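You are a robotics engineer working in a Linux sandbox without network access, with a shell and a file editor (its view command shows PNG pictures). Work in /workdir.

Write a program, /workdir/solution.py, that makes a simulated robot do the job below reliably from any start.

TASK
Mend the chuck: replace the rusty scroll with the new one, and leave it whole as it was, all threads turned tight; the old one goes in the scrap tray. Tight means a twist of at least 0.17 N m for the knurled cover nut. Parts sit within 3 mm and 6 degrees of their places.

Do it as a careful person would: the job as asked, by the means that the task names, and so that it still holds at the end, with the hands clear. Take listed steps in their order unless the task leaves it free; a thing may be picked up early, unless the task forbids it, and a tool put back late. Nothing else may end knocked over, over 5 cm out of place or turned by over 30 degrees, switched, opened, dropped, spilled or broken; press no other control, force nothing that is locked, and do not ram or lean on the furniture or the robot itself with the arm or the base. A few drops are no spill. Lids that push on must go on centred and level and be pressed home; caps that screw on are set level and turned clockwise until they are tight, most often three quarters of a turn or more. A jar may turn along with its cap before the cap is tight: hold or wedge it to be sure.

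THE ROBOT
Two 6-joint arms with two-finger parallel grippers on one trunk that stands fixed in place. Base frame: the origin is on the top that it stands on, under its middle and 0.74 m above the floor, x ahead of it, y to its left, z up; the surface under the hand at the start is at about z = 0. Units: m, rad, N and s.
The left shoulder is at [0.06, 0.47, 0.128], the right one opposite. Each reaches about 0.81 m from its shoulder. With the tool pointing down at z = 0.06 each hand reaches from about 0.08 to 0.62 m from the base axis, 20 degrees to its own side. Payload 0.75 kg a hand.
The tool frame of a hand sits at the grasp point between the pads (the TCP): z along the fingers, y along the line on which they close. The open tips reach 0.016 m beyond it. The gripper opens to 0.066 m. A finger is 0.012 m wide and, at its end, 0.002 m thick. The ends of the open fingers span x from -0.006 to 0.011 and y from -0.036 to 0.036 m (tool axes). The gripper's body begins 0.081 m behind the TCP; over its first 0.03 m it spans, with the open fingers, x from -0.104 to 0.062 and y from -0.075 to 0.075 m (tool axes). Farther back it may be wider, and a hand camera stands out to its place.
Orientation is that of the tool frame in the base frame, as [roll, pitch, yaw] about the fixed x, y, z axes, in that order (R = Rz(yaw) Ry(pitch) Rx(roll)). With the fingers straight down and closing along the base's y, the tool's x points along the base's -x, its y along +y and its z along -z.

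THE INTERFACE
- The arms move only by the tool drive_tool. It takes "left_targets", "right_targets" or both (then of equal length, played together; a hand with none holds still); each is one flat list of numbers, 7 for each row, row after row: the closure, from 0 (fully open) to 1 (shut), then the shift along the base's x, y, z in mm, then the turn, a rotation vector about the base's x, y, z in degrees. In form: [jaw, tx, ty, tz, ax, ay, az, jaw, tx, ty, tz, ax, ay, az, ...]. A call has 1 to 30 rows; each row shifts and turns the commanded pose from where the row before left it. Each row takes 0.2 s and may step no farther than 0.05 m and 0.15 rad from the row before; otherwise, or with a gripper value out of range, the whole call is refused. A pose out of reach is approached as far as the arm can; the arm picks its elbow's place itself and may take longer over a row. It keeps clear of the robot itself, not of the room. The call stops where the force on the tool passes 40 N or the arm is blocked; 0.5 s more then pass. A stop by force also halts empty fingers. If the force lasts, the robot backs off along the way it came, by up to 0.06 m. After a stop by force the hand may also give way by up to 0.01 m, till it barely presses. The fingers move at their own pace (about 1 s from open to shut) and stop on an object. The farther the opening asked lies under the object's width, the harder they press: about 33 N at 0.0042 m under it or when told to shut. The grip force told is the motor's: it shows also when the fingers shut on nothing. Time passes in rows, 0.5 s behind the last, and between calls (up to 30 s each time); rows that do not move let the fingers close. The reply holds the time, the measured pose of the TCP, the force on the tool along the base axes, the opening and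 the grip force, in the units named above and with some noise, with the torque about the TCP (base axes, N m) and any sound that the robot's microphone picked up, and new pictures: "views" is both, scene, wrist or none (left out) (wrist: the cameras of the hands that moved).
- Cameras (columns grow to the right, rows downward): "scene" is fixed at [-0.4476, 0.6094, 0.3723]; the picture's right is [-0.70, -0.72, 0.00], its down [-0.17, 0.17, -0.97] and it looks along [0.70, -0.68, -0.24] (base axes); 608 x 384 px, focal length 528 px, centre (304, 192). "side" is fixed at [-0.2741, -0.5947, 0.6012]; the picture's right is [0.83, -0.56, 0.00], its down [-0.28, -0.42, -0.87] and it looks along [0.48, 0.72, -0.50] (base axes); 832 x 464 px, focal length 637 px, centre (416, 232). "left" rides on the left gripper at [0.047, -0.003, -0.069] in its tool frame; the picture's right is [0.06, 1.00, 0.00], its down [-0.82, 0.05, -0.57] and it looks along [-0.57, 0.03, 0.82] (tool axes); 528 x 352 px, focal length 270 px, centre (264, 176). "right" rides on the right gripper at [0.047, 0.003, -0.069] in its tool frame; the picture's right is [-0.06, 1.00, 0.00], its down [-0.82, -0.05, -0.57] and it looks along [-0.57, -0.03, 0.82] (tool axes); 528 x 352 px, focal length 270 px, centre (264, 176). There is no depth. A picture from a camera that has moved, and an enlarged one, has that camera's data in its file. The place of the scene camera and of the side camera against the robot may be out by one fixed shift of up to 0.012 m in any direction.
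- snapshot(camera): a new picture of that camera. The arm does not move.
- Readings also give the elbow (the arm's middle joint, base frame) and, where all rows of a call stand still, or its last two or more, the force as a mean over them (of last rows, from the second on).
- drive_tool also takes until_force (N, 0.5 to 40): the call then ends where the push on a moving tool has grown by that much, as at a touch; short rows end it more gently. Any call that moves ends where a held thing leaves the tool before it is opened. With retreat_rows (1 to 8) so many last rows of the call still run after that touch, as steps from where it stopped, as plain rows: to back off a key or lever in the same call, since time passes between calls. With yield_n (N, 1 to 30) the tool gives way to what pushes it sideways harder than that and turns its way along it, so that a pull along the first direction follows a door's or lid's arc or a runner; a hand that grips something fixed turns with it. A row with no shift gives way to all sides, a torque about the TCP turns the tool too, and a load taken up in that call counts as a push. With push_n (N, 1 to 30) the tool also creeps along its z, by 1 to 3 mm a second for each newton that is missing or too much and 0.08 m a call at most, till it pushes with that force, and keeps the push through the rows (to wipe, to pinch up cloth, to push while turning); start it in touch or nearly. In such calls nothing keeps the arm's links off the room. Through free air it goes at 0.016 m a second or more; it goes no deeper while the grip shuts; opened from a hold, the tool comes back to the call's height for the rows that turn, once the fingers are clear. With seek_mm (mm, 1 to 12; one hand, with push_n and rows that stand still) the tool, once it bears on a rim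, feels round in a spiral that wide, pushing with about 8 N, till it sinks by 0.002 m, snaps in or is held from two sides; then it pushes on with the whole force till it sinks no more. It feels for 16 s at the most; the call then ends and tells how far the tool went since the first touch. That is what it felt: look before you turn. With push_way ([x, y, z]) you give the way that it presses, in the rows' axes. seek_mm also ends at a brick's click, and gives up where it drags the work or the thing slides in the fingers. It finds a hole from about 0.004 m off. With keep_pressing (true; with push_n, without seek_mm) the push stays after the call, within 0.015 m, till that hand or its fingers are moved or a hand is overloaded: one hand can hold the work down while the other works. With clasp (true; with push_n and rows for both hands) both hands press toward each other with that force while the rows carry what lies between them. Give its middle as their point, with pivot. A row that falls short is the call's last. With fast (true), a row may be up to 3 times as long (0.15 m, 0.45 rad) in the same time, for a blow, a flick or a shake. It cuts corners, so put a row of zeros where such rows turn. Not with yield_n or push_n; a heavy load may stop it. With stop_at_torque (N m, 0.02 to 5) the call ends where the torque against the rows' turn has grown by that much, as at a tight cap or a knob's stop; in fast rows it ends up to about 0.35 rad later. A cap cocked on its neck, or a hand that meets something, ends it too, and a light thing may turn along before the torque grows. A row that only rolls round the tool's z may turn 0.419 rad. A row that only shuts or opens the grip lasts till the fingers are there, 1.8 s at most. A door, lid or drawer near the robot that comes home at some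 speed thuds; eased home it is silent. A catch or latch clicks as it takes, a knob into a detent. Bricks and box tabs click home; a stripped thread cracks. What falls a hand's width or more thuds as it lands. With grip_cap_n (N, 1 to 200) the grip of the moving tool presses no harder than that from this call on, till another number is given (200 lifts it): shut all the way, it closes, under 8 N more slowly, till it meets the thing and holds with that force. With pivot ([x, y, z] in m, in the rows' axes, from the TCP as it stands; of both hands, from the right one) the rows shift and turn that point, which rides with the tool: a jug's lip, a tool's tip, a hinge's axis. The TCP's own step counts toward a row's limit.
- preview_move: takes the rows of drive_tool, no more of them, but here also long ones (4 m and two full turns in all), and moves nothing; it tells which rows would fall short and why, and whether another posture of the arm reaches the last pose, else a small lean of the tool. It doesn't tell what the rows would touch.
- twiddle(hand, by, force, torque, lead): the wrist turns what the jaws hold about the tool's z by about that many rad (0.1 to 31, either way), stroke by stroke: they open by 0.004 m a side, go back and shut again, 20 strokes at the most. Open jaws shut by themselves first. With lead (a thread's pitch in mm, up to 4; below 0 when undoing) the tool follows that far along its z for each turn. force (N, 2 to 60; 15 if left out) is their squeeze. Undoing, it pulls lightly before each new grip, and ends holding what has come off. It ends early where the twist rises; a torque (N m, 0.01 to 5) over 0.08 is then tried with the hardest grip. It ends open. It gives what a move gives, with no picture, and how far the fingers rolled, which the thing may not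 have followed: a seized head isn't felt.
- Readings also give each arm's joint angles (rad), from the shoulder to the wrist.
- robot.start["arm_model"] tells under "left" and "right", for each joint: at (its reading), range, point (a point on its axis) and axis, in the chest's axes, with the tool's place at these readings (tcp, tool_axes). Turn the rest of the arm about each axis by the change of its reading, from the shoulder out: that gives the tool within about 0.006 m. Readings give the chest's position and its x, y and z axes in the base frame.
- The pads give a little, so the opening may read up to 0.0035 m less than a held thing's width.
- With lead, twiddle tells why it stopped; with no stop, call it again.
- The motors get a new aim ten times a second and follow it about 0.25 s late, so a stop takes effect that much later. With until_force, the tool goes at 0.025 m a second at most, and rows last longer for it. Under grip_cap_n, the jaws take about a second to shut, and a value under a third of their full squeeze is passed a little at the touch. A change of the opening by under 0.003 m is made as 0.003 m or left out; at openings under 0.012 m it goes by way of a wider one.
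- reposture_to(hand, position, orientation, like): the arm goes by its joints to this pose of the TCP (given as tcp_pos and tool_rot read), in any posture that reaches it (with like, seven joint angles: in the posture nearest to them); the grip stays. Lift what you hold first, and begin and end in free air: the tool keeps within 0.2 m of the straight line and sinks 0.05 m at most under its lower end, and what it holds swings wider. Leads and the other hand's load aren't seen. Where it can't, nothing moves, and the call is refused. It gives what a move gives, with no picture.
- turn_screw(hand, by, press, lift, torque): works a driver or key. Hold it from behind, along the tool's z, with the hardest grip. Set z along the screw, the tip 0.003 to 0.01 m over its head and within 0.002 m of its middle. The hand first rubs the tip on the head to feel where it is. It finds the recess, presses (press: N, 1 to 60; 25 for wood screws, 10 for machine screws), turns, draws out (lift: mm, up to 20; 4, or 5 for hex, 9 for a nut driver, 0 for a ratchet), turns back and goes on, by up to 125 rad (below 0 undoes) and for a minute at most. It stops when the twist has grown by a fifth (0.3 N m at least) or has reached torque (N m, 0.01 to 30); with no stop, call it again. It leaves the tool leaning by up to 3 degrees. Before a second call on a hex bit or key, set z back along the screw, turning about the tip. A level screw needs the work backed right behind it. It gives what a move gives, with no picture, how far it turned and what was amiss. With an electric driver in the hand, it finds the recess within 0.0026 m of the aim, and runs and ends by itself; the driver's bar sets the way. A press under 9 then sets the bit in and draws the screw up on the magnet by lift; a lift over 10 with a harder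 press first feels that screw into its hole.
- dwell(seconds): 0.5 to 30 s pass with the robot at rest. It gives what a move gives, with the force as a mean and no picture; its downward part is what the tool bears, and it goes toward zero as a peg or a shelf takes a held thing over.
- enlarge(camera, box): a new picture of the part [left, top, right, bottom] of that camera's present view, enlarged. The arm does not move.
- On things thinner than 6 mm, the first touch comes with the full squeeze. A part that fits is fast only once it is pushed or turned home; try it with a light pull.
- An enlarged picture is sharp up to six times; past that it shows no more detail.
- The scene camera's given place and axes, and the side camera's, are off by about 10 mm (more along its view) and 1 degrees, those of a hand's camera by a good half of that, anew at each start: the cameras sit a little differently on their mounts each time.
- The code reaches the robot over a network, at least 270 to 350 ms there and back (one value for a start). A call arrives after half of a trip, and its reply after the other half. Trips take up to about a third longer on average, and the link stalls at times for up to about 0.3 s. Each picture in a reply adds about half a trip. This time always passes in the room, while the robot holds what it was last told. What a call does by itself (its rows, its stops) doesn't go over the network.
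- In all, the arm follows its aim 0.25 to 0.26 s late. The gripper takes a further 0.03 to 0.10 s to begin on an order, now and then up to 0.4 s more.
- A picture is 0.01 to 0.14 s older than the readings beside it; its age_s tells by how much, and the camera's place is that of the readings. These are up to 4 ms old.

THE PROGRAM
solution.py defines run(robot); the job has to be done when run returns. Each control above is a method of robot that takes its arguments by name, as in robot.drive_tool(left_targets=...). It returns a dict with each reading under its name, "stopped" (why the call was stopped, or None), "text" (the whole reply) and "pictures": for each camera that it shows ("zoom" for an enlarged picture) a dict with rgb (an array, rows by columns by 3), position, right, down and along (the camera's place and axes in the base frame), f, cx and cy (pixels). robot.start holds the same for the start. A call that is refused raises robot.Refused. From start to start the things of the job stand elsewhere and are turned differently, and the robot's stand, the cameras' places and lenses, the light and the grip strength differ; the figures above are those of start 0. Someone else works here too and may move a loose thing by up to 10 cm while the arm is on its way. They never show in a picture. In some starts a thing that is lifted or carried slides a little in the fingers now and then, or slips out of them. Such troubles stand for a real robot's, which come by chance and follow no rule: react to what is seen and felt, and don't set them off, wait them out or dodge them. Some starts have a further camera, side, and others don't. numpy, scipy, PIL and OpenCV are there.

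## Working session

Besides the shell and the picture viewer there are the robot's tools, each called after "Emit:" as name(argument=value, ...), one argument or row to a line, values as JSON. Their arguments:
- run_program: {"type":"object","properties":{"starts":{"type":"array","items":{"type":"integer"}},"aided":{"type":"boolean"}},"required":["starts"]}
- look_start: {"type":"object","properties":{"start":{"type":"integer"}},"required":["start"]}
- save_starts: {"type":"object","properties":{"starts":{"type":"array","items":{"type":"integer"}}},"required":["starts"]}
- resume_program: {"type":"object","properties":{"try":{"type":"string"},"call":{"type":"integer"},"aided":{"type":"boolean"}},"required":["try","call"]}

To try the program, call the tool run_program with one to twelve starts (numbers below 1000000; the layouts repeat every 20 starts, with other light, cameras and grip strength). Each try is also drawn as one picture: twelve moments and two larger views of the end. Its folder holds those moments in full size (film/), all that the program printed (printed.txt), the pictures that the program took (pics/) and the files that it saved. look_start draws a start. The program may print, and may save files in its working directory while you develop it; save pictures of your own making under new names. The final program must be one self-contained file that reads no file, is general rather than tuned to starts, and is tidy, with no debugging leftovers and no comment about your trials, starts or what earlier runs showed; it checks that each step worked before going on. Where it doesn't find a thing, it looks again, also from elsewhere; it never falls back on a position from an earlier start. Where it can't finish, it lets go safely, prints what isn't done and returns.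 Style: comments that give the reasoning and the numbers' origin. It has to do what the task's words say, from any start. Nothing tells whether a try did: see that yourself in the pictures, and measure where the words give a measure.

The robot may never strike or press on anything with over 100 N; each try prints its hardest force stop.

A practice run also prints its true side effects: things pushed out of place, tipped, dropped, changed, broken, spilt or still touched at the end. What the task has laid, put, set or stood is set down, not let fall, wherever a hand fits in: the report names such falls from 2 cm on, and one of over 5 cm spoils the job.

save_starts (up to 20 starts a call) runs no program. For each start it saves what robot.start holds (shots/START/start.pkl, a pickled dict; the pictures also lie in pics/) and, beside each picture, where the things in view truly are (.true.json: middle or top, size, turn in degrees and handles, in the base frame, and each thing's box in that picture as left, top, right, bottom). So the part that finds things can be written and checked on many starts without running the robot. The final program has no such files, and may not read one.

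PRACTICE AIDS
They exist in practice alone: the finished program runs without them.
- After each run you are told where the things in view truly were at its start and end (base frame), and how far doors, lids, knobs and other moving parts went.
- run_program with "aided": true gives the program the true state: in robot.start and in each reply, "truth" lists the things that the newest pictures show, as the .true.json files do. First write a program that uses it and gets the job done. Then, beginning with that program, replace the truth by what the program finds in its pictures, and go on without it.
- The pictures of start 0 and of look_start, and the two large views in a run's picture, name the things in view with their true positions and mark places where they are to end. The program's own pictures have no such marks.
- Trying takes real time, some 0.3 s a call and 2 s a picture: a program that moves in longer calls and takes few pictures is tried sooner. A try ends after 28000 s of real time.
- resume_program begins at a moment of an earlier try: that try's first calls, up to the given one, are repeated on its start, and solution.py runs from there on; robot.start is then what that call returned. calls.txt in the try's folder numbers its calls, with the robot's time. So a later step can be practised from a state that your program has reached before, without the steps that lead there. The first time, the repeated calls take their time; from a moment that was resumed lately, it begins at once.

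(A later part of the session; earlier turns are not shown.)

```bash
cd /workdir && sed -n 262,520p src/f_job.py
```

```text
        if part.kind is not PINION or norm(part.pose[:3, 3] - part.seat[:3, 3]) > 0.06:
            raise GiveUp(f'the {part.name} is not in sight')
        part.pose = part.seat       # dark on dark, it may have dropped into its slot unseen; the grip will tell

    def follow_up(self, hand, part, shot):
        """Take a close look at everything in the shot that may be the part."""
        guesses = self.candidates(part, shot)
        if part.kind in (SCROLL, COVER) and part.pose is not None and part.over_seat:
            guesses = itertools.chain(guesses, self.perched(part, shot, part.pose))
        return any(self.inspect(hand, part, guess) for guess in guesses)

    def candidates(self, part, shot):
        """The poses of the spots, on the table or on the chuck, that have the part's colour and outline
        and are not some other known thing; the likeliest first."""
        k, heights, found = part.kind, self.heights(part), []
        others = [p for p in self.parts if p is not part and p.pose is not None]
        tip = 0.02 if k in (NUT, PINION) else 0.12      # the wide parts may lie aslant on something
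        for floor in (0, LID):
            for p in self.table.blobs(shot, part.colour, floor + 0.012, *k.blob):
                p = p + UP * floor
                on_chuck = norm(p[:2] - self.chuck[:2, 3]) < 0.065
                taken = any(norm(other.pose[:3, 3] - p) < 0.6 * other.kind.radius + 0.007
                            for other in others if floor == 0 or other.kind is k)
                if taken or on_chuck != (floor > 0) or heights[self.table.index(p)] > floor + 2 * k.radius + 0.01:
                    continue
                fit = part.likeliest(shot, part.ways_to_lie(p), [0.006] * 3 + [tip, tip, 0.2], MEDIUM)
                found.append((part.likeness(shot, fit), part.standing(part.foot(fit.T, floor), fit.T[:3, :3])))
        return [T for likeness, T in sorted(found, key=lambda item: -item[0]) if likeness > 0.7]

    @staticmethod
    def perched(part, shot, guess):
        """The pose of a part that has come to lie higher or lower than guessed, maybe aslant, if there is one."""
        poses = [shifted(guess, UP * z) for z in np.arange(-0.042, 0.05, 0.007) if guess[2, 3] + z > -0.002]
        fit = part.likeliest(shot, poses, [0.008, 0.008, 0.005, 0.12, 0.12, 0.15], COARSE)
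        if part.likeness(shot, fit) > 0.62:
            yield fit.T

    def inspect(self, hand, part, guess):
        """Hover over the guessed pose and fit the part's outline, till it is seen from right over its grasp, where
        what is left of the arm's error cancels. On success the part's pose is set."""
        before = part.pose
        for _ in range(5):
            part.pose = guess
            T = None if guess is None else self.grasp(hand, part)
            if T is None:
                break
            hand.set_jaws(part.opening(T))
            try:
                self.travel(hand, shifted(T, UP * 0.045))
            except GiveUp:      # it may yet be seen elsewhere
                break
            shot = hand.look()
            self.table.note(shot)
            spread = np.r_[0.005, 0.005, 0.003, [0.06 if tilt(guess) > 0.08 else 0.015] * 2, 0.1]
            fit = best_fit(shot, part.outline(guess), guess, spread, COARSE, tries=8, enough=0.8)
            if (part.kind is NUT or part is self.old) and not part.at_seat:
                fit = self.way_up(part, shot, fit, spread)
            if part.likeness(shot, fit) < (0.5 if part.over_seat else 0.6):     # the chuck hides some edges
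                guess = next(itertools.chain(self.candidates(part, shot), self.perched(part, shot, guess)), None)
            elif norm(gap(guess, fit.T)[:3]) > 0.008:
                guess = fit.T
            else:
                part.pose = fit.T
                return True
        part.pose = before
        return False

    @staticmethod
    def way_up(part, shot, fit, spread):
        """The fit for the way in which a loose part lies. Unless the guessed one leaves no doubt, all are tried.
        Upside down a nut shows the same two circles as upright and more, so that reading is given a start."""
        fits = [fit]
        if fit.rough_score < 0.93:
            floor = apply(part.pose, NUT.hull)[:, 2].min() if part.kind is NUT else 0
            fits.append(part.likeliest(shot, part.ways_to_lie(part.foot(fit.T, floor)), spread, COARSE))
        fit = max(fits, key=lambda f: part.likeness(shot, f))
        if part.kind is not NUT:
            return fit
        T = fit.T @ rigid(turn([0, np.pi, 0]), 2 * DISC)
        flipped = best_fit(shot, part.outline(T), T, spread, COARSE, tries=3)
        return max(fit, flipped, key=lambda f: part.likeness(shot, f) + 0.12 * (tilt(f.T) > 2.8))

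    @staticmethod
    def measure_held(hand):
        """Fit the part in the fingers. The pads fix it along y and about x; it may slide down, and a pinion may
        tip about its tail. The known pose is given a start over those."""
        k, outline = hand.load.kind, hand.load.outline(hand.tool @ hand.held)
        if (k is NUT and abs(hand.skew) > 0.3) or (k is PINION and hand.held[0, 0] > -0.5):
            return      # held this way, the fingers hide it
        shot = hand.look(MIDDLE if k in (NUT, PINION) else None)
        shot.T = hand.mount
        spread = np.array([0.002, 0.0004, 0.003, 0.01, 0.008 if k is PINION else 0.04, 0.08 if k is COVER else 0.005])
        fits = [Fit(shot, outline, shifted(hand.held, UP * slide), spread, COARSE) for slide in np.arange(4) * 0.004]
        fit = max(fits, key=lambda f: f.score + 0.1 * (f is fits[0]))
        if k is PINION and fit.score < 0.5:
            spread[4] = 0.08
            tipped = [nudged(hand.held, np.array([0, 0, 0.017, 0, 1, 0]) * a) for a in np.arange(-0.6, 0.7, 0.15)]
            fits = [fit] + [Fit(shot, outline, T, spread, COARSE) for T in tipped]
            fit = max(fits, key=lambda f: f.score + 0.2 * (f is fits[0]))
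        if fit.score > 0.45:
            hand.held = fit.T

    @staticmethod
    def seated(hand, part):
        """Check from above, at two heights if need be, that the part which was let go lies in its seat, a little
        better than the task's 3 mm; if not, it is to be found anew. Only a pinion has room to be that far off, along
        its shaft and inward, so that bound leaves twice the fit's error of 0.6 mm to spare."""
        spread = np.array([0.003, 0.003, 0.001 if part.kind is PINION else 0.002, 0.01, 0.01, 0.03])
        seat = part.nearest_seat(part.pose)
        for _ in range(2):
            fit = best_fit(hand.look(), part.kind.outline, seat, spread, MEDIUM, tries=4, enough=0.85)
            miss = gap(seat, fit.T)
            inward = miss[:3] @ seat[:3, 0] * (part.kind is PINION)
            if fit.score > 0.35 and norm(miss[:2]) < 0.0025 and miss[2] < 0.0028 and inward < 0.0018:
                part.pose = part.seat
                return True
            hand.rise(0.012)
        part.pose = seat
        return False

    # Picking up

    def carry(self, hand, part, deliver):
        """Pick the part up and deliver it. Where it slips out, find it and begin again; where it is held
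        awkwardly or three times does not go home, put it down for a new grip."""
        misses = 0
        for _ in range(14):
            try:
                if hand.load is None and not self.pick(hand, part):
                    self.let_go(hand, part)
                    part.pose = part.pose.copy()        # no longer taken as built in
                elif misses == 3 or (hand.awkward and deliver != self.park):
                    misses = 0
                    self.park(hand, part)
                elif deliver(hand, part):
                    return
                else:
                    misses += 1
            except Slipped:
                print(f'The {part.name} slipped out of the fingers; looking for it.')
                part.pose, part.has_fallen = self.fallen(part, hand.tool @ hand.held), True
                self.let_go(hand, part)
                if part is self.old:        # it is heavy enough to shove the tray
                    self.find_tray()
        raise GiveUp(f'the {part.name} would not go to its place')

    def fallen(self, part, T):
        """Where a part that fell from the pose T is likely to lie."""
        if norm(T[:2, 3] - part.seat[:2, 3]) < 0.01:
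            return part.seat if part.kind is PINION else shifted(part.nearest_seat(T), UP * part.kind.landing)
        floor = min(self.heights(part)[self.table.index(T[:3, 3])], T[2, 3])
        return part.lying(np.r_[T[:2, 3], floor if floor > 0.02 else 0], heading(T))

    def grasps(self, hand, part):
        """The ways to take the part, the best first: with the wrist's roll near its middle and no lean."""
        k, pose = part.kind, part.pose
        outward = hand.outward(pose[:3, 3])
        around = np.radians(sorted(range(-160, 161, 20), key=abs))
        if k is SCROLL and part.toppled(pose):
            # Its hub is out of reach, so one finger goes into the bore and the other outside the edge.
            face = pose @ rigid(turn([0, np.pi, 0]), -UP * 0.002)
            poses = [face @ downward([0, 0, 0], outward - heading(face) + a) for a in around]
            return [shifted(T, wall * T[:3, 1] - k.pad * T[:3, 0]) for T in poses for wall in (0.0335, -0.0335)]
        if part.toppled(pose):
            # Grip it across its disc, leaning toward its face. Put down with the opposite lean, it comes upright
            # or nearer to it. The tips stay 5 mm over the table.
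            faces = outward + around if tilt(pose) > 2.8 else [math.atan2(pose[1, 2], pose[0, 2])]
            middle = apply(pose, DISC)
            pads = middle + UP * max(0, 0.009 - middle[2])
            poses = [downward(pads, yaw + back * np.pi, lean if back else -lean)
                     for lean in (MOST_LEAN, MOST_LEAN / 2, 0) for yaw in faces for back in (1, 0)]
            return [shifted(T, -0.012 * T[:3, 2] - 0.003 * T[:3, 0]) for T in poses]
        if k is PINION:
            yaws = [0, 0.1, -0.1, 0.2, -0.2, np.pi / 2, -np.pi / 2, np.pi]
        elif k is COVER:        # toward a stud's hole, so that the camera sees how the cover is turned
            to_seat = heading(part.seat) - hand.outward(part.seat[:3, 3])
            yaws = sorted(STUD_ANGLES, key=lambda a: abs(wrap(to_seat + a)))
        else:
            yaws = outward - heading(pose) + around
        leans = (0, 0.25, -0.25, 0.5, -0.5) if k in (NUT, PINION) else (0,)
        return [pose @ part.grasp(yaw, lean) for lean in leans for yaw in yaws]

    def grasp(self, hand, part):
        """The first grasp that is within reach, also as high up as the part may have to be lifted, and clear of the
        neighbours; else the one that is least hampered; else None."""
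        heights = ndimage.maximum_filter(self.heights(part), 3)
        choices = []
        for T in self.grasps(hand, part):
            above = hand.within_reach(shifted(T, UP * (part.kind.clear + 0.05)), most=0.35)
            T = hand.within_reach(T if above is None else rigid(above[:3, :3], T[:3, 3]), most=0.35)
            if T is None:
                continue
            cost = (self.table.intrusion(heights, T, hand_points(part.opening(T))) - 0.002).clip(0).sum()
            cost += 0.03 * sum(norm(gap(T, B) * np.repeat([30, 1], 3)) < 0.5 for B in self.barred)
            if cost == 0 or part.at_seat:
                return T
            choices.append((cost, T))
        return min(choices, key=lambda choice: choice[0])[1] if choices else None

    def pick(self, hand, part):
        """Grip the part and lift it; False if that fails."""
        if not part.built_in:
            self.find(hand, part)
        T = self.grasp(hand, part)
        if T is None:
            raise GiveUp(f'the {part.name} is out of reach')
        if part.built_in or norm(gap(hand.tool, T)[3:]) > 0.3:
            hand.set_jaws(part.opening(T))
            self.travel(hand, shifted(T, UP * 0.04))
        if part.built_in and hand is self.left:         # this arm has had fewer sightings
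            self.sight_chuck(hand, hand.look(), open_chuck)
        if part.kind is NUT and part.at_seat:
            self.unscrew(part)
        elif hand.descend(T):
            hand.set_jaws(0)
        elif hand.tool[2, 3] > T[2, 3] + 0.002:
            self.barred.append(T)
        if not hand.holds(part):
            return False
        # The pads centre the part, unless they hold just its wall, and they square a pinion's shaft.
        held = inv(hand.tool) @ part.pose
        if abs(held[1, 3]) < 0.02:
            held[1, 3] = 0
        if part.kind is PINION and abs(held[1, 0]) < 0.7:
            shaft = held[:3, 0] * [1, 0, 1] / norm(held[::2, 0])
            across = np.array([0, np.sign(held[1, 1]), 0])
            held[:3, :3] = np.c_[shaft, across, np.cross(shaft, across)]
        hand.load, hand.held = part, held
        if part.pose[2, 3] < 0.02:
            self.table.bare |= self.table.disc(part.pose[:3, 3], part.kind.radius + 0.008)
        return self.lift(hand)

    def lift(self, hand):
        """Draw the part straight up, in steps that feel for a jam, till it is free; False if it is stuck."""
        part, T = hand.load, hand.tool
        height = 0.022 + part.kind.clear * part.at_seat
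        for z in [*np.arange(0.004, height - 0.003, 0.007), height]:
            if hand.move(shifted(T, UP * z)) or hand.force[2] < STUCK:
                hand.touch(T, 0.004)
                return False
        self.measure_held(hand)
        return True

    # Putting down

    @staticmethod
    def let_go(hand, part):
        hand.set_jaws(max(part.opening(hand.tool), min(OPEN, hand.width + 0.008)))
        hand.rise(0.035)

    def release(self, hand):
        """Let go of a part that has been put down: first just a little, so that it settles between the fingers."""
        part = hand.load
        hand.relax()
        part.pose = hand.tool @ hand.held
        hand.set_jaws(hand.width + 0.005)
        hand.drive([STILL] * 4)
        self.let_go(hand, part)
```

```bash
cd /workdir && cat src/d_arm.py src/e_table.py
```

```text
# -------------------------------------------------------------------------------------------------------- The arms

OPEN = 0.066                        # the gripper's widest opening
MIDDLE = [132, 88, 396, 264]        # the middle half of a hand camera's picture, which holds the fingertips
WOOD = (155, 127, 88)               # the table's colour in an average camera

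# The joints' friction shows in the upward force on a free tool: up to 4 N going down and -10 N going up.
# So a light touch and a pull are told from it at these values, and an obstacle at a good deal more.
TOUCH, PULL, BLOCKED, STUCK = 9, -11, 16, -26

# Corners along the silhouette of the finger on the tool's +y side, and the hull of all of it, with the jaws shut.
# The tips' place is the given one (16 mm past the TCP); the rest is measured in the hand's own pictures.
FINGER = np.array([[-0.01217, 0.00292, -0.014], [-0.00127, -0.00012, 0.016], [0.00856, -0.00012, 0.016],
                   [0.00856, 0.00197, 0.016], [0.01453, 0.01515, -0.014]])
FINGER_HULL = np.array([[-0.003, -0.001, 0.017], [0.010, -0.001, 0.017], [0.010, 0.004, 0.017], [0.016, 0.017, -0.014],
                        [0.024, 0.036, -0.045], [-0.014, 0.002, -0.014], [-0.026, 0.004, -0.05], [0.022, 0.004, -0.05]])


def on_both_fingers(points, width):
    return [(np.asarray(points) + [0, width / 2, 0]) * [1, side, 1] for side in (1, -1)]


def finger_outline(width):
    parts = []
    for side, corners in zip((1, -1), on_both_fingers(FINGER, width)):
        for i, n in ((0, 30), (1, 14), (3, 30)):
            a, b = corners[i], corners[i + 1]
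            a, b = a + (b - a) * 0.05, b + (a - b) * 0.05           # the corners are blurred
            parts.append(line(a, b, n, DARK) if side < 0 else line(b, a, n, DARK))
    outline = np.vstack(parts)
    return lambda eye: outline


def hand_points(width):
    """Points on the underside of the fingers, the camera and the gripper's body (as given), in the tool frame."""
    finger = [(0.004, 0.002, 0.016), (-0.006, 0.004, 0.002), (0.011, 0.008, 0.002), (-0.012, 0.008, -0.014),
              (0.015, 0.015, -0.014), (-0.025, 0.02, -0.045), (0.025, 0.036, -0.045)]
    camera = [(x, y, -0.055) for x in (0.04, 0.07) for y in (-0.02, 0, 0.02)]
    body = [(x, y, -0.081) for x in np.linspace(-0.104, 0.062, 8) for y in np.linspace(-0.075, 0.075, 7)]
    return np.vstack([*on_both_fingers(finger, width), camera, body])


class Chain:
    """The kinematics of one arm, from the robot's arm_model."""

    JOINTS = [0, 1, 3, 4, 5, 6]     # of the seven angles that are read, the third never moves

    def __init__(self, start, side):
        model = start['arm_model'][side]
        chest = UP * round(start['chest position'][2], 3)
        axes = np.array(model['axis'])[self.JOINTS]
        self.axes = axes / norm(axes, axis=1)[:, None]
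        self.points = np.array(model['point'])[self.JOINTS] + chest
        self.q0 = np.array(model['at'])[self.JOINTS]
        self.limits = np.array(model['range'])[self.JOINTS]
        self.T0 = rigid(Rotation.from_matrix(np.array(model['tool_axes']).T).as_matrix(), model['tcp'] + chest)

    def forward(self, q):
        """The tool's pose and the Jacobian."""
        R, t, axes, points = np.eye(3), np.zeros(3), [], []
        for axis, point, Q in zip(self.axes, self.points, turn(self.axes * (q - self.q0)[:, None])):
            axes.append(R @ axis)
            points.append(R @ point + t)
            t = t + R @ (point - Q @ point)
            R = R @ Q
        T = rigid(R, t) @ self.T0
        return T, np.vstack([np.cross(axes, T[:3, 3] - np.array(points)).T, np.array(axes).T])

    def inverse(self, T, q):
        """The joint angles for T, by Newton's method from q."""
        q = np.array(q, float)
        for _ in range(40):
            now, J = self.forward(q)
            step = np.linalg.solve(J.T @ J + 1e-6 * np.eye(6), J.T @ gap(now, T))
            size = abs(step).max()
            q += step * min(1.0, 0.4 / max(size, 1e-9))
            if size < 1e-6:
                break
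        return q


class Hand:
    """One arm with its gripper and camera. Its poses are calibrated ones, not readings."""

    # The errors are the joints' offsets, the camera's shift and turn on its mount, and the shift of the arm's foot.
    # Their likely sizes follow from the given 2 to 6 degrees at the tool and 6 mm and 0.6 degrees at the camera.
    SPREAD = np.r_[[0.05] * 6, [0.006] * 3, [0.01] * 3, 0.03, 0.03, 0.012]

    # From command against reading, joint by joint: at rest the command leads by SAG, give or take PLAY (friction).
    SAG = np.array([0, -12, -12, 0, 2, 0]) * 1e-3
    PLAY = np.array([4, 12, 10, 3.5, 3.5, 4]) * 1e-3

    ROLL = np.eye(6)[5]             # the last joint alone

    def __init__(self, robot, side):
        self.robot, self.side = robot, side
        self.chain = Chain(robot.start, side)
        self.shoulder = self.chain.points[0] * [1, 1, 0]
        self.errors, self.gains = np.zeros(15), np.ones(3)
        self.sightings, self.finger_sightings = [], []
        self.closure = 0.0
        self.slack = np.zeros(6)                # where the commands stand within the joints' play
        self.strain = np.zeros(6)               # how far they have gone past it since the hand was last free
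        self.load, self.held = None, None       # the part in the fingers and its pose in the tool frame
        self.take(robot.start)
        picture = robot.start['pictures'][side]
        axes = Rotation.from_matrix(np.array([picture['right'], picture['down'], picture['along']]).T).as_matrix()
        self.nominal_mount = inv(self.chain.forward(self.q)[0]) @ rigid(axes, picture['position'])

    def take(self, reply):
        """Keep a reply's readings. Joint angles and pose are rounded apart, so fusing them gains a digit."""
        def get(name):
            return reply[f'{self.side}_{name}']
        q = np.array(get('joint angles'))[Chain.JOINTS]
        T, J = self.chain.forward(q)
        told = rigid(Rotation.from_euler('xyz', get('tool_rot')).as_matrix(), get('tcp_pos'))
        w = np.array([6, 6, 6, 1, 1, 1.0])          # places are told to 0.1 mm, angles to 1 mrad
        self.q = q + np.linalg.lstsq(np.vstack([J * w[:, None], np.eye(6)]),
                                     np.r_[gap(T, told) * w, np.zeros(6)], rcond=None)[0]
        self.width, self.grip = get('gripper_width'), get('gripper_force')
        self.force = np.array(reply.get(f'{self.side}_mean force', get('ft_force')))
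        self.torque = np.array(get('torque'))

    # Calibration: the fingers in the picture tie the camera to the tool, and the chuck ties it to the table.

    def tool_at(self, q, errors=None):
        errors = self.errors if errors is None else errors
        return shifted(self.chain.forward(q + errors[:6])[0], errors[12:])

    def mount_at(self, errors):
        return nudged(self.nominal_mount, errors[6:12])

    @property
    def tool(self):
        return self.tool_at(self.q)

    @property
    def mount(self):
        return self.mount_at(self.errors)

    def calibrate(self):
        """Find the errors that explain all sightings best."""
        def misfit(x):
            errors = x * self.SPREAD
            mount = self.mount_at(errors)
            chuck = [w @ gap(self.tool_at(q, errors) @ mount @ seen, truly) for q, seen, truly, w in self.sightings]
            fingers = [w @ gap(mount @ seen, np.eye(4)) for seen, w in self.finger_sightings]
            return np.concatenate([x, *chuck, *fingers])
        self.errors = least_squares(misfit, self.errors / self.SPREAD, method='lm').x * self.SPREAD

    @staticmethod
    def weight(fit, floor):
        """A fit's weight, from its own covariance (doubled, as neighbouring edges err alike) and a floor."""
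        covariance = 2 * inv(fit.info + np.diag([1e2] * 3 + [1.0] * 3)) + floor
        return np.linalg.cholesky(inv(covariance)).T

    def add_sighting(self, shot, fit, truly):
        """Calibrate by a fit of something that truly has this pose. Each joint may be 0.6 mrad off its reading."""
        J = self.chain.forward(shot.q)[1]
        J[:3] += np.cross(J[3:].T, truly[:3, 3] - self.tool_at(shot.q)[:3, 3]).T
        floor = J @ J.T * 0.0006 ** 2 + np.diag([0.0001 ** 2] * 3 + [0.001 ** 2] * 3)
        self.sightings.append((shot.q, inv(shot.T) @ fit.T, truly, self.weight(fit, floor)))
        self.calibrate()
        shot.T = self.tool_at(shot.q) @ self.mount

    def sight_fingers(self, width):
        """Calibrate the camera by the fingers at this opening; the first time it may be far off."""
        self.set_jaws(width)
        shot = Shot(self.picture(MIDDLE if width < 0.05 else None), self.gains, self.mount)
        first = not self.finger_sightings
        spread = np.array([0.008 if first else 0.002] * 3 + [0.01] * 3)
        fit = best_fit(shot, finger_outline(self.width), np.eye(4), spread,
                       (40, 28) + COARSE if first else COARSE, tries=12, enough=0.8)
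        if fit.score > 0.6:
            floor = np.diag([0.0001 ** 2] * 3 + [0.003 ** 2] * 3)
            self.finger_sightings.append((inv(shot.T) @ fit.T, self.weight(fit, floor)))
            self.calibrate()
        self.set_jaws(OPEN)

    def balance(self):
        """Set the camera's gains by the wood, whose hue is the commonest on the near half of the table."""
        shot = self.look()
        x, y = np.mgrid[0.04:0.28:0.01, -0.5:0.5:0.01]
        uv = shot.project(np.dstack([x, y, 0 * x]))
        colours = shot.sample(shot.img, uv)[shot.sees(uv)]
        hues = np.diff(np.log(colours + 10))
        alike = abs(hues[:, None] - hues).max(2) < 0.04         # the wood's grain varies by about this much
        self.gains *= WOOD / np.median(colours[alike[alike.sum(1).argmax()]], axis=0)

    def picture(self, box=None):
        if box is None:
            return self.robot.snapshot(camera=self.side)['pictures'][self.side]
        return self.robot.enlarge(camera=self.side, box=box)['pictures']['zoom']

    def look(self, box=None):
        """A shot from the hand's camera with the fingers masked out; it keeps the joint angles q."""
        shot = Shot(self.picture(box), self.gains, self.tool @ self.mount)
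        shot.q = self.q
        for finger in on_both_fingers(FINGER_HULL, self.width):
            shot.hide(apply(self.tool, finger))
        return shot

    # Reach

    def joints_for(self, T, near):
        """The joint readings, near these, at which the tool stands at T."""
        return self.chain.inverse(shifted(T, -self.errors[12:]), near + self.errors[:6]) - self.errors[:6]

    def outward(self, p):
        """The direction from the shoulder to this point."""
        return math.atan2(*(p - self.shoulder)[1::-1])

    def reaches(self, T):
        """Whether the tool gets to T with the elbow up and bent, the wrist near its plane and all joints in range."""
        waist = wrap(self.outward(T[:3, 3]) - self.outward(self.tool[:3, 3]) + self.q[0])
        q = np.array([waist, 0.2, 1.3, 0, 1.5, 0])          # a posture with the tool down, at half reach
        q[5] = twist(self.tool_at(q), T)
        q = self.joints_for(T, q)
        q[5] = wrap(q[5])
        low, high = self.chain.limits.T
        return (norm(gap(self.tool_at(q), T)) < 1e-3 and q[2] > 0.4 and abs(q[3]) < 1
                and (q > low + 0.08).all() and (q < high - 0.08).all())

    def within_reach(self, T, pivot=None, most=0.6):
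        """T, or T leant outward about the pivot by as little as brings it within reach; None if nothing does."""
        pivot = T[:3, 3] if pivot is None else pivot
        across = np.cross(level(self.outward(T[:3, 3])), UP)
        turns = (turn(across * lean) for lean in np.arange(0, most + 0.01, 0.05))
        return next(filter(self.reaches, (rigid(R, pivot - R @ pivot) @ T for R in turns)), None)

    # Motion. Each of the first four tells whether the robot stopped it.

    def drive(self, steps, **options):
        """Play rows of shift and turn, 30 a call, and watch that the load is still there."""
        for i in range(0, len(steps), 30):
            rows = [float(x) for s in steps[i:i + 30] for x in (self.closure, *(s[:3] * 1000), *np.degrees(s[3:]))]
            reply = self.robot.drive_tool(**{f'{self.side}_targets': rows}, **options)
            self.take(reply)
            if reply['stopped']:        # the command is then set to the measured pose
                self.slack, self.strain = np.clip(-self.SAG, -self.PLAY, self.PLAY), np.zeros(6)
            if self.load and not self.holds(self.load):
                raise Slipped
            if reply['stopped']:
                return True
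        return False

    def follow(self, path, rest=0, **options):
        """Take the joints through these readings and rest for so many rows. A joint that reverses stands still till
        its play is taken up, so its command is sent ahead, but only 0.4 of the play past the middle, lest it overshoot.
        """
        q, slack = self.q, self.slack
        begin = aim = q + self.SAG + slack
        pose, rows = self.chain.forward(aim)[0], []
        longest = 0.42 if options.get('fast') else 0.145        # a row may turn 0.45 or 0.15 rad and shift 0.05 m
        for step in np.diff([q, *path], axis=0):
            way = np.sign(step) * (abs(step) > 0.0011)          # smaller steps are lost in the readings' rounding
            taken = np.where(way != 0, way * np.maximum(way * slack, 0.4 * self.PLAY), slack)
            aim, slack = aim + step + taken - slack, taken
            row = gap(pose, self.chain.forward(aim)[0])
            pieces = math.ceil(max(norm(row[:3]) / 0.048, norm(row[3:]) / longest, 1e-6))
            row /= pieces
            row[:3] = row[:3].round(4)
            for _ in range(pieces):
                rows.append(row)
                pose = nudged(pose, row)
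        stopped = self.drive(rows + [STILL] * rest, **options)
        if not stopped:
            lead = self.slack + (aim - begin) - (self.q - q)
            self.slack = np.clip(lead, -self.PLAY, self.PLAY)
            self.strain = self.strain + lead - self.slack
        return stopped

    def move(self, *targets, step=0.02, rest=0):
        return self.follow(self.path_to(targets, step), rest)

    def roll(self, angle, step=0.38, **options):
        """Turn the last joint alone, which keeps the fingers on their axis; above 0 is clockwise from behind."""
        n = max(1, math.ceil(abs(angle) / step))
        return self.follow([self.q + self.ROLL * angle * k / n for k in range(1, n + 1)], fast=step > 0.14, **options)

    def path_to(self, targets, step):
        """Joint readings along straight lines through the poses; the last joint goes the way that its range allows."""
        path, q, T = [], self.q, self.tool
        for target in targets:
            spin = twist(T, target)
            T, roll, q = spun(T, spin), q[5], q + self.ROLL * spin
            way = gap(T, target)
            change = np.clip(wrap(self.joints_for(target, q)[5]), *self.chain.limits[5] * 0.99) - roll
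            n = max(1, math.ceil(max(norm(way[:3]) / step, norm(way[3:]) / 0.11, abs(change) / 0.13)))
            for k in range(1, n + 1):
                q = self.joints_for(nudged(T, way * k / n), q)
                path.append(np.r_[q[:5], roll + change * k / n])
            q, T = path[-1], target
        return path

    def rise(self, by):
        self.move(shifted(self.tool, UP * by))

    def settle(self, T, sideways=0.0006, height=0.0015, tries=6):
        """Correct the pose till it is within these bounds of T, but not against something that bears."""
        for _ in range(tries):
            miss = gap(self.tool, T)
            there = norm(miss[:2]) < sideways and abs(miss[2]) < height and norm(miss[3:]) < 0.012
            if there or self.force[2] > TOUCH + 2 or self.move(T):
                return

    def descend(self, T):
        """Come down on T in ever shorter steps, each from the measured pose; False if something is in the way."""
        for above in (0.03, 0.02, 0.012, 0.006, 0.003, 0):
            if above == 0 or above < self.tool[2, 3] - T[2, 3]:
                if self.move(shifted(T, UP * above)) or self.force[2] > BLOCKED:
                    return False
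        self.settle(T, 0.001, 0.002, 5)
        self.strain = np.zeros(6)
        return norm(gap(self.tool, T)[:3]) < 0.004

    def touch(self, T=None, depth=0.0):
        """Go down to T, or straight down, and on by depth, till something bears. Steps of 3 mm add 20 N at most.
        Once a step has stalled, the next ones go straight down, so as not to strain the hand sideways."""
        T, stalls = shifted(self.tool if T is None else T, -UP * depth), 0
        while stalls < 3 and self.force[2] < TOUCH and (high := self.tool[2, 3] - T[2, 3]) > 0.001:
            self.move(shifted(self.tool, -UP * 0.003) if stalls else shifted(T, UP * max(0, high - 0.003)))
            stalls = stalls + 1 if self.tool[2, 3] - T[2, 3] > high - 0.0008 else 0

    def relax(self):
        """Take back what the commands have gained on the blocked joints, or the hand springs aside as it opens."""
        aim = self.q + self.SAG + self.slack
        row = gap(self.chain.forward(aim + self.strain)[0], self.chain.forward(aim - self.slack / 2)[0])
        self.slack, self.strain = self.slack / 2, np.zeros(6)
        self.drive([row / 2] * 2)

    # Grip

    def set_jaws(self, width):
        if width > 0:
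            self.load = None
        self.closure = float(np.clip(1 - width / OPEN, 0, 1))
        self.drive([STILL] * 2)

    def holds(self, part):
        """The grip force also shows on nothing, so the opening must be the part's, within the pads' give."""
        return self.grip > 10 and any(abs(self.width - width) < 0.004 for width in part.kind.widths)

    @property
    def skew(self):
        """By how much the load's z is tipped from the tool's, about the tool's y; a scroll may be either way up."""
        x, _, z = self.held[:3, 2]
        return math.atan(x / -z) if self.load.kind is SCROLL else math.atan2(x, -z)

    @property
    def awkward(self):
        """Whether the load is held too far from the proper way to be put in. With a pinion held 4 mm too near its
        head, the fingers would come down on the chuck's rim."""
        k = self.load.kind
        if k is PINION:
            return self.held[0, 0] > -0.93 or self.held[0, 3] > k.grip[0] + k.pad + 0.004
        return abs(self.skew) > (0.12 if k is NUT else 0.3)


# ------------------------------------------------------------------------------------------------------- The table

class Table:
    """A map of the table, as far as the arms reach: where bare wood was seen, and how high the rest may stand."""

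    CELL = 0.004
    CORNER = np.array([-0.16, -0.88])

    def __init__(self):
        x, y = np.mgrid[:220, :380] * self.CELL
        self.cells = np.dstack([x + self.CORNER[0], y + self.CORNER[1], 0 * x])
        self.bare = np.zeros(x.shape, bool)

    def disc(self, centre, radius):
        return (self.cells[..., 0] - centre[0]) ** 2 + (self.cells[..., 1] - centre[1]) ** 2 < radius ** 2

    def index(self, points):
        i = ((points[..., :2] - self.CORNER) / self.CELL).round().astype(int)
        i = np.clip(i, 0, np.array(self.bare.shape) - 1)
        return i[..., 0], i[..., 1]

    def flatten(self, shot, colour, height):
        """A colour's mask as it would lie on a level plane at this height, and the cells that the shot shows.
        Rays flatter than 32 degrees are left out, as a small tilt of the camera moves them far."""
        uv = shot.project(self.cells + UP * height)
        seen = shot.sees(uv) & self.disc(shot.eye, 1.6 * (shot.eye[2] - height))
        return (shot.sample(shot.colours[colour].astype(np.float32), uv) > 0.5) & seen, seen

    def note(self, shot):
        self.bare |= self.flatten(shot, 'wood', 0)[0]

    def blobs(self, shot, colour, height, inner, outer):
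        """Places where the colour, at this height, fills the inner radius and ends within the outer; best first."""
        mask, seen = (m.astype(np.float32) for m in self.flatten(shot, colour, height))
        n = int(outer / self.CELL) + 4
        r = np.hypot(*np.mgrid[-n:n + 1, -n:n + 1]) * self.CELL

        def share(region):
            kernel = region.astype(np.float32) / region.sum()
            return cv2.filter2D(mask, -1, kernel) / np.maximum(cv2.filter2D(seen, -1, kernel), 0.6)
        score = cv2.GaussianBlur(share(r <= inner) - share((r > outer) & (r <= outer + 0.012)), (0, 0), 1.2)
        peaks = (score == ndimage.maximum_filter(score, n)) & (score > 0.4)
        return list(self.cells[peaks][np.argsort(-score[peaks])])

    def heights(self, things):
        """The height of each cell, given the known things as (centre, radius, top). Whatever else covers the wood
        is taken to rise from its front edge like the leaflet, the tallest thing here: by 61 degrees to 0.27 m."""
        known = np.zeros(self.bare.shape)
        for centre, radius, top in things:
            known = np.maximum(known, self.disc(centre, radius) * top)
        unknown = ndimage.binary_opening(~self.bare & (known == 0) & (self.cells[..., 0] > 0), iterations=2)
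        rows = np.arange(len(unknown))[:, None]
        depth = (rows - np.maximum.accumulate(rows * ~unknown, axis=0)) * self.CELL
        guessed = ndimage.maximum_filter1d(np.minimum(1.8 * depth, 0.27), 15, axis=1)
        return np.maximum(known, guessed)

    def intrusion(self, heights, T, points):
        """How far each of these points of the tool lies under the heights when the tool is at T."""
        points = apply(T, points)
        return heights[self.index(points)] - points[:, 2]
```

```bash
cd /workdir && cat src/a_geom.py src/c_shapes.py
```

```text
"""Mend the chuck: replace its rusty scroll by the new one.

The chuck lies on its face. Three knurled nuts hold the back cover, the cover holds three pinions in their slots,
and the pinions lie over the scroll. The right hand takes these off in that order and parks them on bare table,
the left hand sets the rusty scroll in the scrap tray, and the right hand builds the chuck up round the new scroll.

The fits have about a millimetre of play, while the fingertips lie millimetres and degrees from where they are
read. So each arm is first calibrated by its own camera against the chuck, and each part is measured before it is
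gripped, again in the fingers, and once more in its seat. All places come from the pictures of the hand cameras.

Units are m, rad, N and N m. A pose is a 4 x 4 matrix, in the base frame unless it says otherwise.
"""
import contextlib
import dataclasses
import functools
import itertools
import math

import cv2
import numpy as np
from scipy import ndimage
from scipy.optimize import least_squares
from scipy.spatial.transform import Rotation


class Slipped(Exception):
    """The part is no longer in the fingers."""


class GiveUp(Exception):
    """The job cannot go on."""


# ------------------------------------------------------------------------------------------------------- Geometry

inv = np.linalg.inv
norm = np.linalg.norm
UP = np.array([0.0, 0.0, 1.0])
STILL = np.zeros(6)


def turn(vector):
    return Rotation.from_rotvec(vector).as_matrix()


def rigid(R, p):
    T = np.eye(4)
    T[:3, :3], T[:3, 3] = R, p
    return T


def apply(T, points):
    return np.asarray(points) @ T[:3, :3].T + T[:3, 3]


def shifted(T, by):
    return rigid(T[:3, :3], T[:3, 3] + by)


def gap(A, B):
    """The shift and the turn (a rotation vector) that take pose A to pose B."""
    return np.r_[B[:3, 3] - A[:3, 3], Rotation.from_matrix(B[:3, :3] @ A[:3, :3].T).as_rotvec()]


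def nudged(T, by):
    """Pose T moved by a gap."""
    return rigid(turn(by[3:]) @ T[:3, :3], T[:3, 3] + by[:3])


def level(angle):
    """The horizontal unit vector at this angle."""
    return np.array([math.cos(angle), math.sin(angle), 0.0])


def upright(p, yaw=0.0):
    return rigid(turn(UP * yaw), p)


def spun(T, angle):
    """Pose T turned about its own z."""
    return T @ upright([0, 0, 0], angle)


def downward(p, yaw, lean=0.0):
    """A tool pose with the fingers down and the camera looking toward yaw; lean tips the fingers that way."""
    return rigid(turn(UP * yaw) @ turn([0, -lean, 0]) @ np.diag([-1.0, 1.0, -1.0]), p)


def heading(T):
    return math.atan2(T[1, 0], T[0, 0])


def tilt(T):
    return math.acos(np.clip(T[2, 2], -1, 1))


def twist(A, B):
    """How far pose B is turned from pose A about their z."""
    M = A[:3, :3].T @ B[:3, :3]
    return math.atan2(M[1, 0] - M[0, 1], M[0, 0] + M[1, 1])


def wrap(angle):
    return (angle + np.pi) % (2 * np.pi) - np.pi


# ----------------------------------------------------------------------------------------- The chuck and its parts
# All sizes are measured on the parts themselves, from close pictures, at the edges as a camera sees them.
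# The chuck's frame lies on the table under its axis, with x through a pinion's slot.

SLOT_ANGLES = np.radians([0, 120, 240])
STUD_ANGLES = np.radians([60, 180, 300])
STUDS = [0.0555 * level(a) for a in STUD_ANGLES]
RIM, LID, STUD_TOP = 0.0878, 0.092, 0.1015      # heights of the body's rim, the cover's top and the studs' ends
PLATE = (0.0752, 0.0853)                        # half the sides of the blue plate under the chuck
THREAD = 0.006                                  # a nut takes the thread this far over its seat
PITCH = 0.001 / (2 * np.pi)                     # 1 mm a turn, in m a rad
DISC = UP * 0.011                               # the middle of a nut's knurled disc
TIGHT = 0.17                                    # the twist that the task asks for


def plate_outline(eye):
    """The plate's near sides show their lower edge, its far ones the upper."""
    corners = [np.r_[np.multiply(PLATE, signs), 0] for signs in ((1, 1), (-1, 1), (-1, -1), (1, -1))]
    sides = []
    for a, b in zip(corners, corners[1:] + corners[:1]):
        z = UP * (0.0017 if (eye - a) @ (a + b) > 0 else 0.0071)
        sides.append(line(a + z, b + z, 24, BLUE))
    return unhidden(sides, eye, [(0, 0, 0.064, 0.02, 0.087)])


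def closed_chuck(eye):
    """The cover's edge and hub, the plate, and the nuts' bores."""
    parts = [ring(UP * LID, 0.06235, 110, GREEN, eye, 0.0891), ring(UP * 0.1118, 0.02083, 30),
             ring(UP * 0.1118, 0.0149, 40), plate_outline(eye)]
    parts += [ring(s + UP * 0.1079, 0.00325, 14, DARK) for s in STUDS]
    nuts = [(*s[:2], 0.013, LID, 0.1075) for s in STUDS]
    return unhidden(parts, eye, nuts + [(0, 0, 0.0205, LID, 0.1115), (0, 0, 0.0615, 0.087, 0.0915)])


def open_chuck(eye):
    """The hub, the plate, the rim with its slots, and the studs' ends."""
    rim = np.vstack([ring(UP * RIM, 0.06245, 90), ring(UP * RIM, 0.048, 72, hole=True)])
    parts = [ring(UP * 0.0872, 0.0149, 30, DARK), ring(UP * 0.0872, 0.0191, 30), plate_outline(eye)]
    for a in SLOT_ANGLES:
        along, across = level(a), level(a + np.pi / 2)
        rim = rim[(abs(rim[:, :3] @ across) > 0.011) | (rim[:, :3] @ along < 0)]
        parts += [line(*[r * along + s * across + UP * RIM for r in (0.05, 0.06)], 8) for s in (0.0084, -0.0084)]
    parts += [ring(s + UP * STUD_TOP, 0.0019, 8) for s in STUDS]
    return unhidden(parts + [rim], eye, [(*s[:2], 0.003, RIM, 0.098) for s in STUDS])


def scroll_outline(eye):
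    """The toothed disc and the two edges of its hub."""
    hub = [ring(UP * 0.03046, 0.02485, 48), ring(UP * 0.03014, 0.01968, 48, hole=True)]
    return unhidden([ring(UP * 0.009, 0.04736, 90), *hub], eye, [(0, 0, 0.0245, 0.01, 0.03)])


def toppled_scroll_outline(eye):
    """The edge and the bore of the spiral face."""
    return np.vstack([ring(UP * 0, 0.04736, 90), ring(UP * 0, 0.01968, 48, hole=True)])


def cover_outline(eye):
    """The plate, the two edges of its hub, and the holes for the studs."""
    rings = [ring(UP * 0.004, 0.06235, 110, GREEN, eye, 0.0011), ring(UP * 0.0238, 0.02083, 30),
             ring(UP * 0.0238, 0.0149, 40)] + [ring(s + UP * 0.004, 0.00368, 14, hole=True) for s in STUDS]
    return unhidden(rings, eye, [(0, 0, 0.0205, 0.004, 0.0235)])


def nut_outline(eye):
    """The top of an upright nut, which looks alike from all sides."""
    return np.vstack([ring(UP * 0.01576, 0.01205, 72), ring(UP * 0.0157, 0.00334, 32, DARK)])


def toppled_nut_outline(eye):
    """All edges of a nut: a knurled disc of 24 x 10 mm on a collar of 16 x 6 mm."""
    parts = [ring(UP * 0.0157, 0.00334, 24, DARK), ring(UP * 0, 0.00334, 24, DARK, hole=True),
             ring(UP * 0, 0.008, 40), ring(UP * 0.006, 0.012, 56), ring(UP * 0.016, 0.012, 56)]
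    for radius, z0, z1, n in ((0.012, 0.006, 0.016, 10), (0.008, 0, 0.006, 4)):
        half = math.acos(min(1, radius / norm(eye[:2])))
        flanks = [radius * level(math.atan2(eye[1], eye[0]) + a) for a in (half, -half)]
        parts += [line(w + UP * z0, w + UP * z1, n) for w in flanks]
    return unhidden(parts, eye, [(0, 0, 0.0118, 0.0061, 0.0156), (0, 0, 0.0078, 0.0001, 0.0061)])


def pinion_outline(eye):
    """The shaft and the toothed head. The pinion's x runs toward the head, so the axes are cycled."""
    eye = eye[[1, 2, 0]]
    shaft = unhidden([frustum(eye, -0.026, 0.0078, 0.01, 0.0078, -1, 22)], eye, [(0, 0, 0.0092, 0.0105, 0.018)])
    return np.vstack([shaft, frustum(eye, 0.01, 0.0099, 0.026, 0.00717, 1, 10)])[:, [2, 0, 1, 5, 3, 4, 6]]


@dataclasses.dataclass(eq=False)
class Kind:
    """What the parts of one kind have in common."""
    outline: object
    profile: tuple          # (place along the axis, radius) of the rings that bound it
    radius: float           # of its footprint
    grip: tuple             # the TCP's place in its frame: the tips, 16 mm further, stay off what it rests on
    pad: float              # how far along the tool's x that place lies from the TCP, toward the pads' middle
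    widths: tuple           # the openings that are read while it is held, the proper one first
    opening: float          # of the fingers on their way to it
    clear: float            # how far over its landing it comes free of the chuck
    blob: tuple             # radii of a disc that it fills and of one that holds it
    axis: int = 2           # of its frame, round which it is turned
    pitch: float = 0.0      # about its y, when it lies on the table
    landing: float = 0.0    # how far over its seat it stays when it is only put on

    def hull(self):
        points = np.vstack([ring(UP * z, radius, 16)[:, :3] for z, radius in self.profile])
        return np.roll(points, self.axis + 1, axis=1)


# Scroll and cover are taken by their hubs, a nut by its disc, a pinion by the tail that stands out of the chuck.
SCROLL = Kind(scroll_outline, ((0, 0.024), (0, 0.048), (0.009, 0.048), (0.031, 0.025)), radius=0.048,
              grip=(0, 0, 0.031), pad=0.003, widths=(0.0495, 0.028), opening=0.063, clear=0.0323, blob=(0.042, 0.054))
COVER = Kind(cover_outline, ((0, 0.03), (0, 0.063), (0.004, 0.063), (0.024, 0.021)), radius=0.063,
             grip=(0, 0, 0.023), pad=0.003, widths=(0.041,), opening=0.06, clear=0.0135, blob=(0.056, 0.07))
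NUT = Kind(nut_outline, ((0, 0.008), (0.006, 0.012), (0.016, 0.012)), radius=0.013,
           grip=(0, 0, 0.02), pad=0, widths=(0.0228,), opening=0.042, clear=0.0035, blob=(0.009, 0.018),
           landing=THREAD)
PINION = Kind(pinion_outline, ((-0.026, 0.0078), (-0.014, 0.0078), (-0.002, 0.0078), (0.01, 0.0099), (0.026, 0.0072)),
              radius=0.028, grip=(-0.02, 0, 0.0113), pad=0.003, widths=(0.0146, 0.051), opening=0.036, clear=0.021,
              blob=(0.007, 0.032), axis=0, pitch=-0.052)


class Part:
    """A part, its seat in the chuck, and the pose at which it is believed to be (None if unknown)."""

    def __init__(self, name, kind, colour, seat, pose=None):
        self.name, self.kind, self.colour, self.seat, self.pose = name, kind, colour, seat, pose
        self.has_fallen = False

    @property
    def built_in(self):
        """Whether it is known to sit in its seat, and not just thought to be near it."""
        return self.pose is self.seat

    @property
    def over_seat(self):
        return norm(self.pose[:2, 3] - self.seat[:2, 3]) < 0.006

    @property
    def at_seat(self):
        return self.over_seat and abs(self.pose[2, 3] - self.seat[2, 3]) < 0.015

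    def nearest_seat(self, T):
        """The seat, for the cover turned to the one of its three ways that is nearest to T."""
        ways = SLOT_ANGLES if self.kind is COVER else [0]
        return min((spun(self.seat, a) for a in ways), key=lambda S: abs(twist(S, T)))

    def toppled(self, T):
        return tilt(T) > {NUT: 0.5, SCROLL: np.pi / 2}.get(self.kind, np.inf)

    def outline(self, T):
        if self.toppled(T):
            return toppled_nut_outline if self.kind is NUT else toppled_scroll_outline
        return self.kind.outline

    def likeness(self, shot, fit):
        """A fit's score, or 0 if it rests on so few points that it may be chance. A nut has teeth and chamfers, so
        its rough score counts. Wood grain may pass that too, but a nut's colour stands out by about 0.8 as well.
        A scroll's spiral face has only two edges, which fit more easily than the three of its hub's side."""
        if fit.points < 45:
            return 0
        if self.kind is NUT:
            return fit.rough_score + (shot.contrast(self.colour, apply(fit.T, NUT.hull)) - 0.8) / 2
        return fit.score - 0.12 * self.toppled(fit.T)

    def likeliest(self, shot, poses, spread, reaches):
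        """The best of the fits that begin at these poses."""
        fits = (Fit(shot, self.outline(T), T, spread, reaches) for T in poses)
        return max(fits, key=lambda fit: self.likeness(shot, fit))

    def foot(self, T, height):
        """The point at this height under its middle, when it has the pose T."""
        return np.r_[apply(T, DISC * (self.kind is NUT))[:2], height]

    def standing(self, p, R):
        """The pose with the axes R whose middle is over p and whose lowest point is as high as p."""
        return rigid(R, p - self.foot(rigid(R, [0, 0, 0]), (self.kind.hull @ R[2]).min()))

    def lying(self, p, yaw, tip=0.0):
        return self.standing(p, turn(UP * yaw) @ turn([0, self.kind.pitch + tip, 0]))

    def ways_to_lie(self, p):
        """The poses in which it may rest at p. A nut may be upside down, on both its rims (56 degrees) or on edge.
        A wide part that has fallen may lean on something, on a stud by 11 degrees."""
        around = np.radians(range(0, 360, 20))
        if self.kind is NUT:
            toppled = [self.lying(p, yaw, tip) for yaw in around for tip in (0.98, np.pi / 2)]
            return [self.lying(p, 0), self.lying(p, 0, np.pi), *toppled]
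        if self.kind is PINION:
            return [self.lying(p, yaw) for yaw in around]
        yaw = heading(self.pose) if self.kind is COVER else 0
        poses = [self.lying(p, yaw + a) for a in np.radians(range(-50, 51, 10) if self.kind is COVER else [0])]
        if self.has_fallen:
            poses += [self.standing(p, turn(0.2 * level(a)) @ turn(UP * yaw)) for a in around[::2]]
        if self.colour == 'rust':       # it will do for scrap either way up
            poses.append(self.lying(p, 0, np.pi))
        return poses

    def discs(self):
        """The part as discs (middle, radius, top) for the height map."""
        axis = self.pose[:3, self.kind.axis]
        middles = [(self.pose[:3, 3] + along * axis, radius) for along, radius in self.kind.profile]
        return [(p, radius, p[2] + radius * norm(axis[:2])) for p, radius in middles]

    def grasp(self, yaw, lean=0.0):
        """The tool's pose in the part's frame, leant about the pads (10 mm past the TCP).
        A pinion is taken by its tail or, with the hand a quarter turn off, by its two ends."""
        T = downward(np.multiply(self.kind.grip, [math.cos(yaw) ** 2, 1, 1]) - UP * 0.01, yaw, lean)
        return shifted(T, -self.kind.pad * T[:3, 0] - 0.01 * T[:3, 2])

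    def opening(self, T):
        """How far the fingers open to take it with the tool at T."""
        if self.kind is PINION and abs(T[:3, 1] @ self.pose[:3, 0]) > 0.7:
            return OPEN
        return 0.046 if self.kind is SCROLL and self.toppled(self.pose) else self.kind.opening
```

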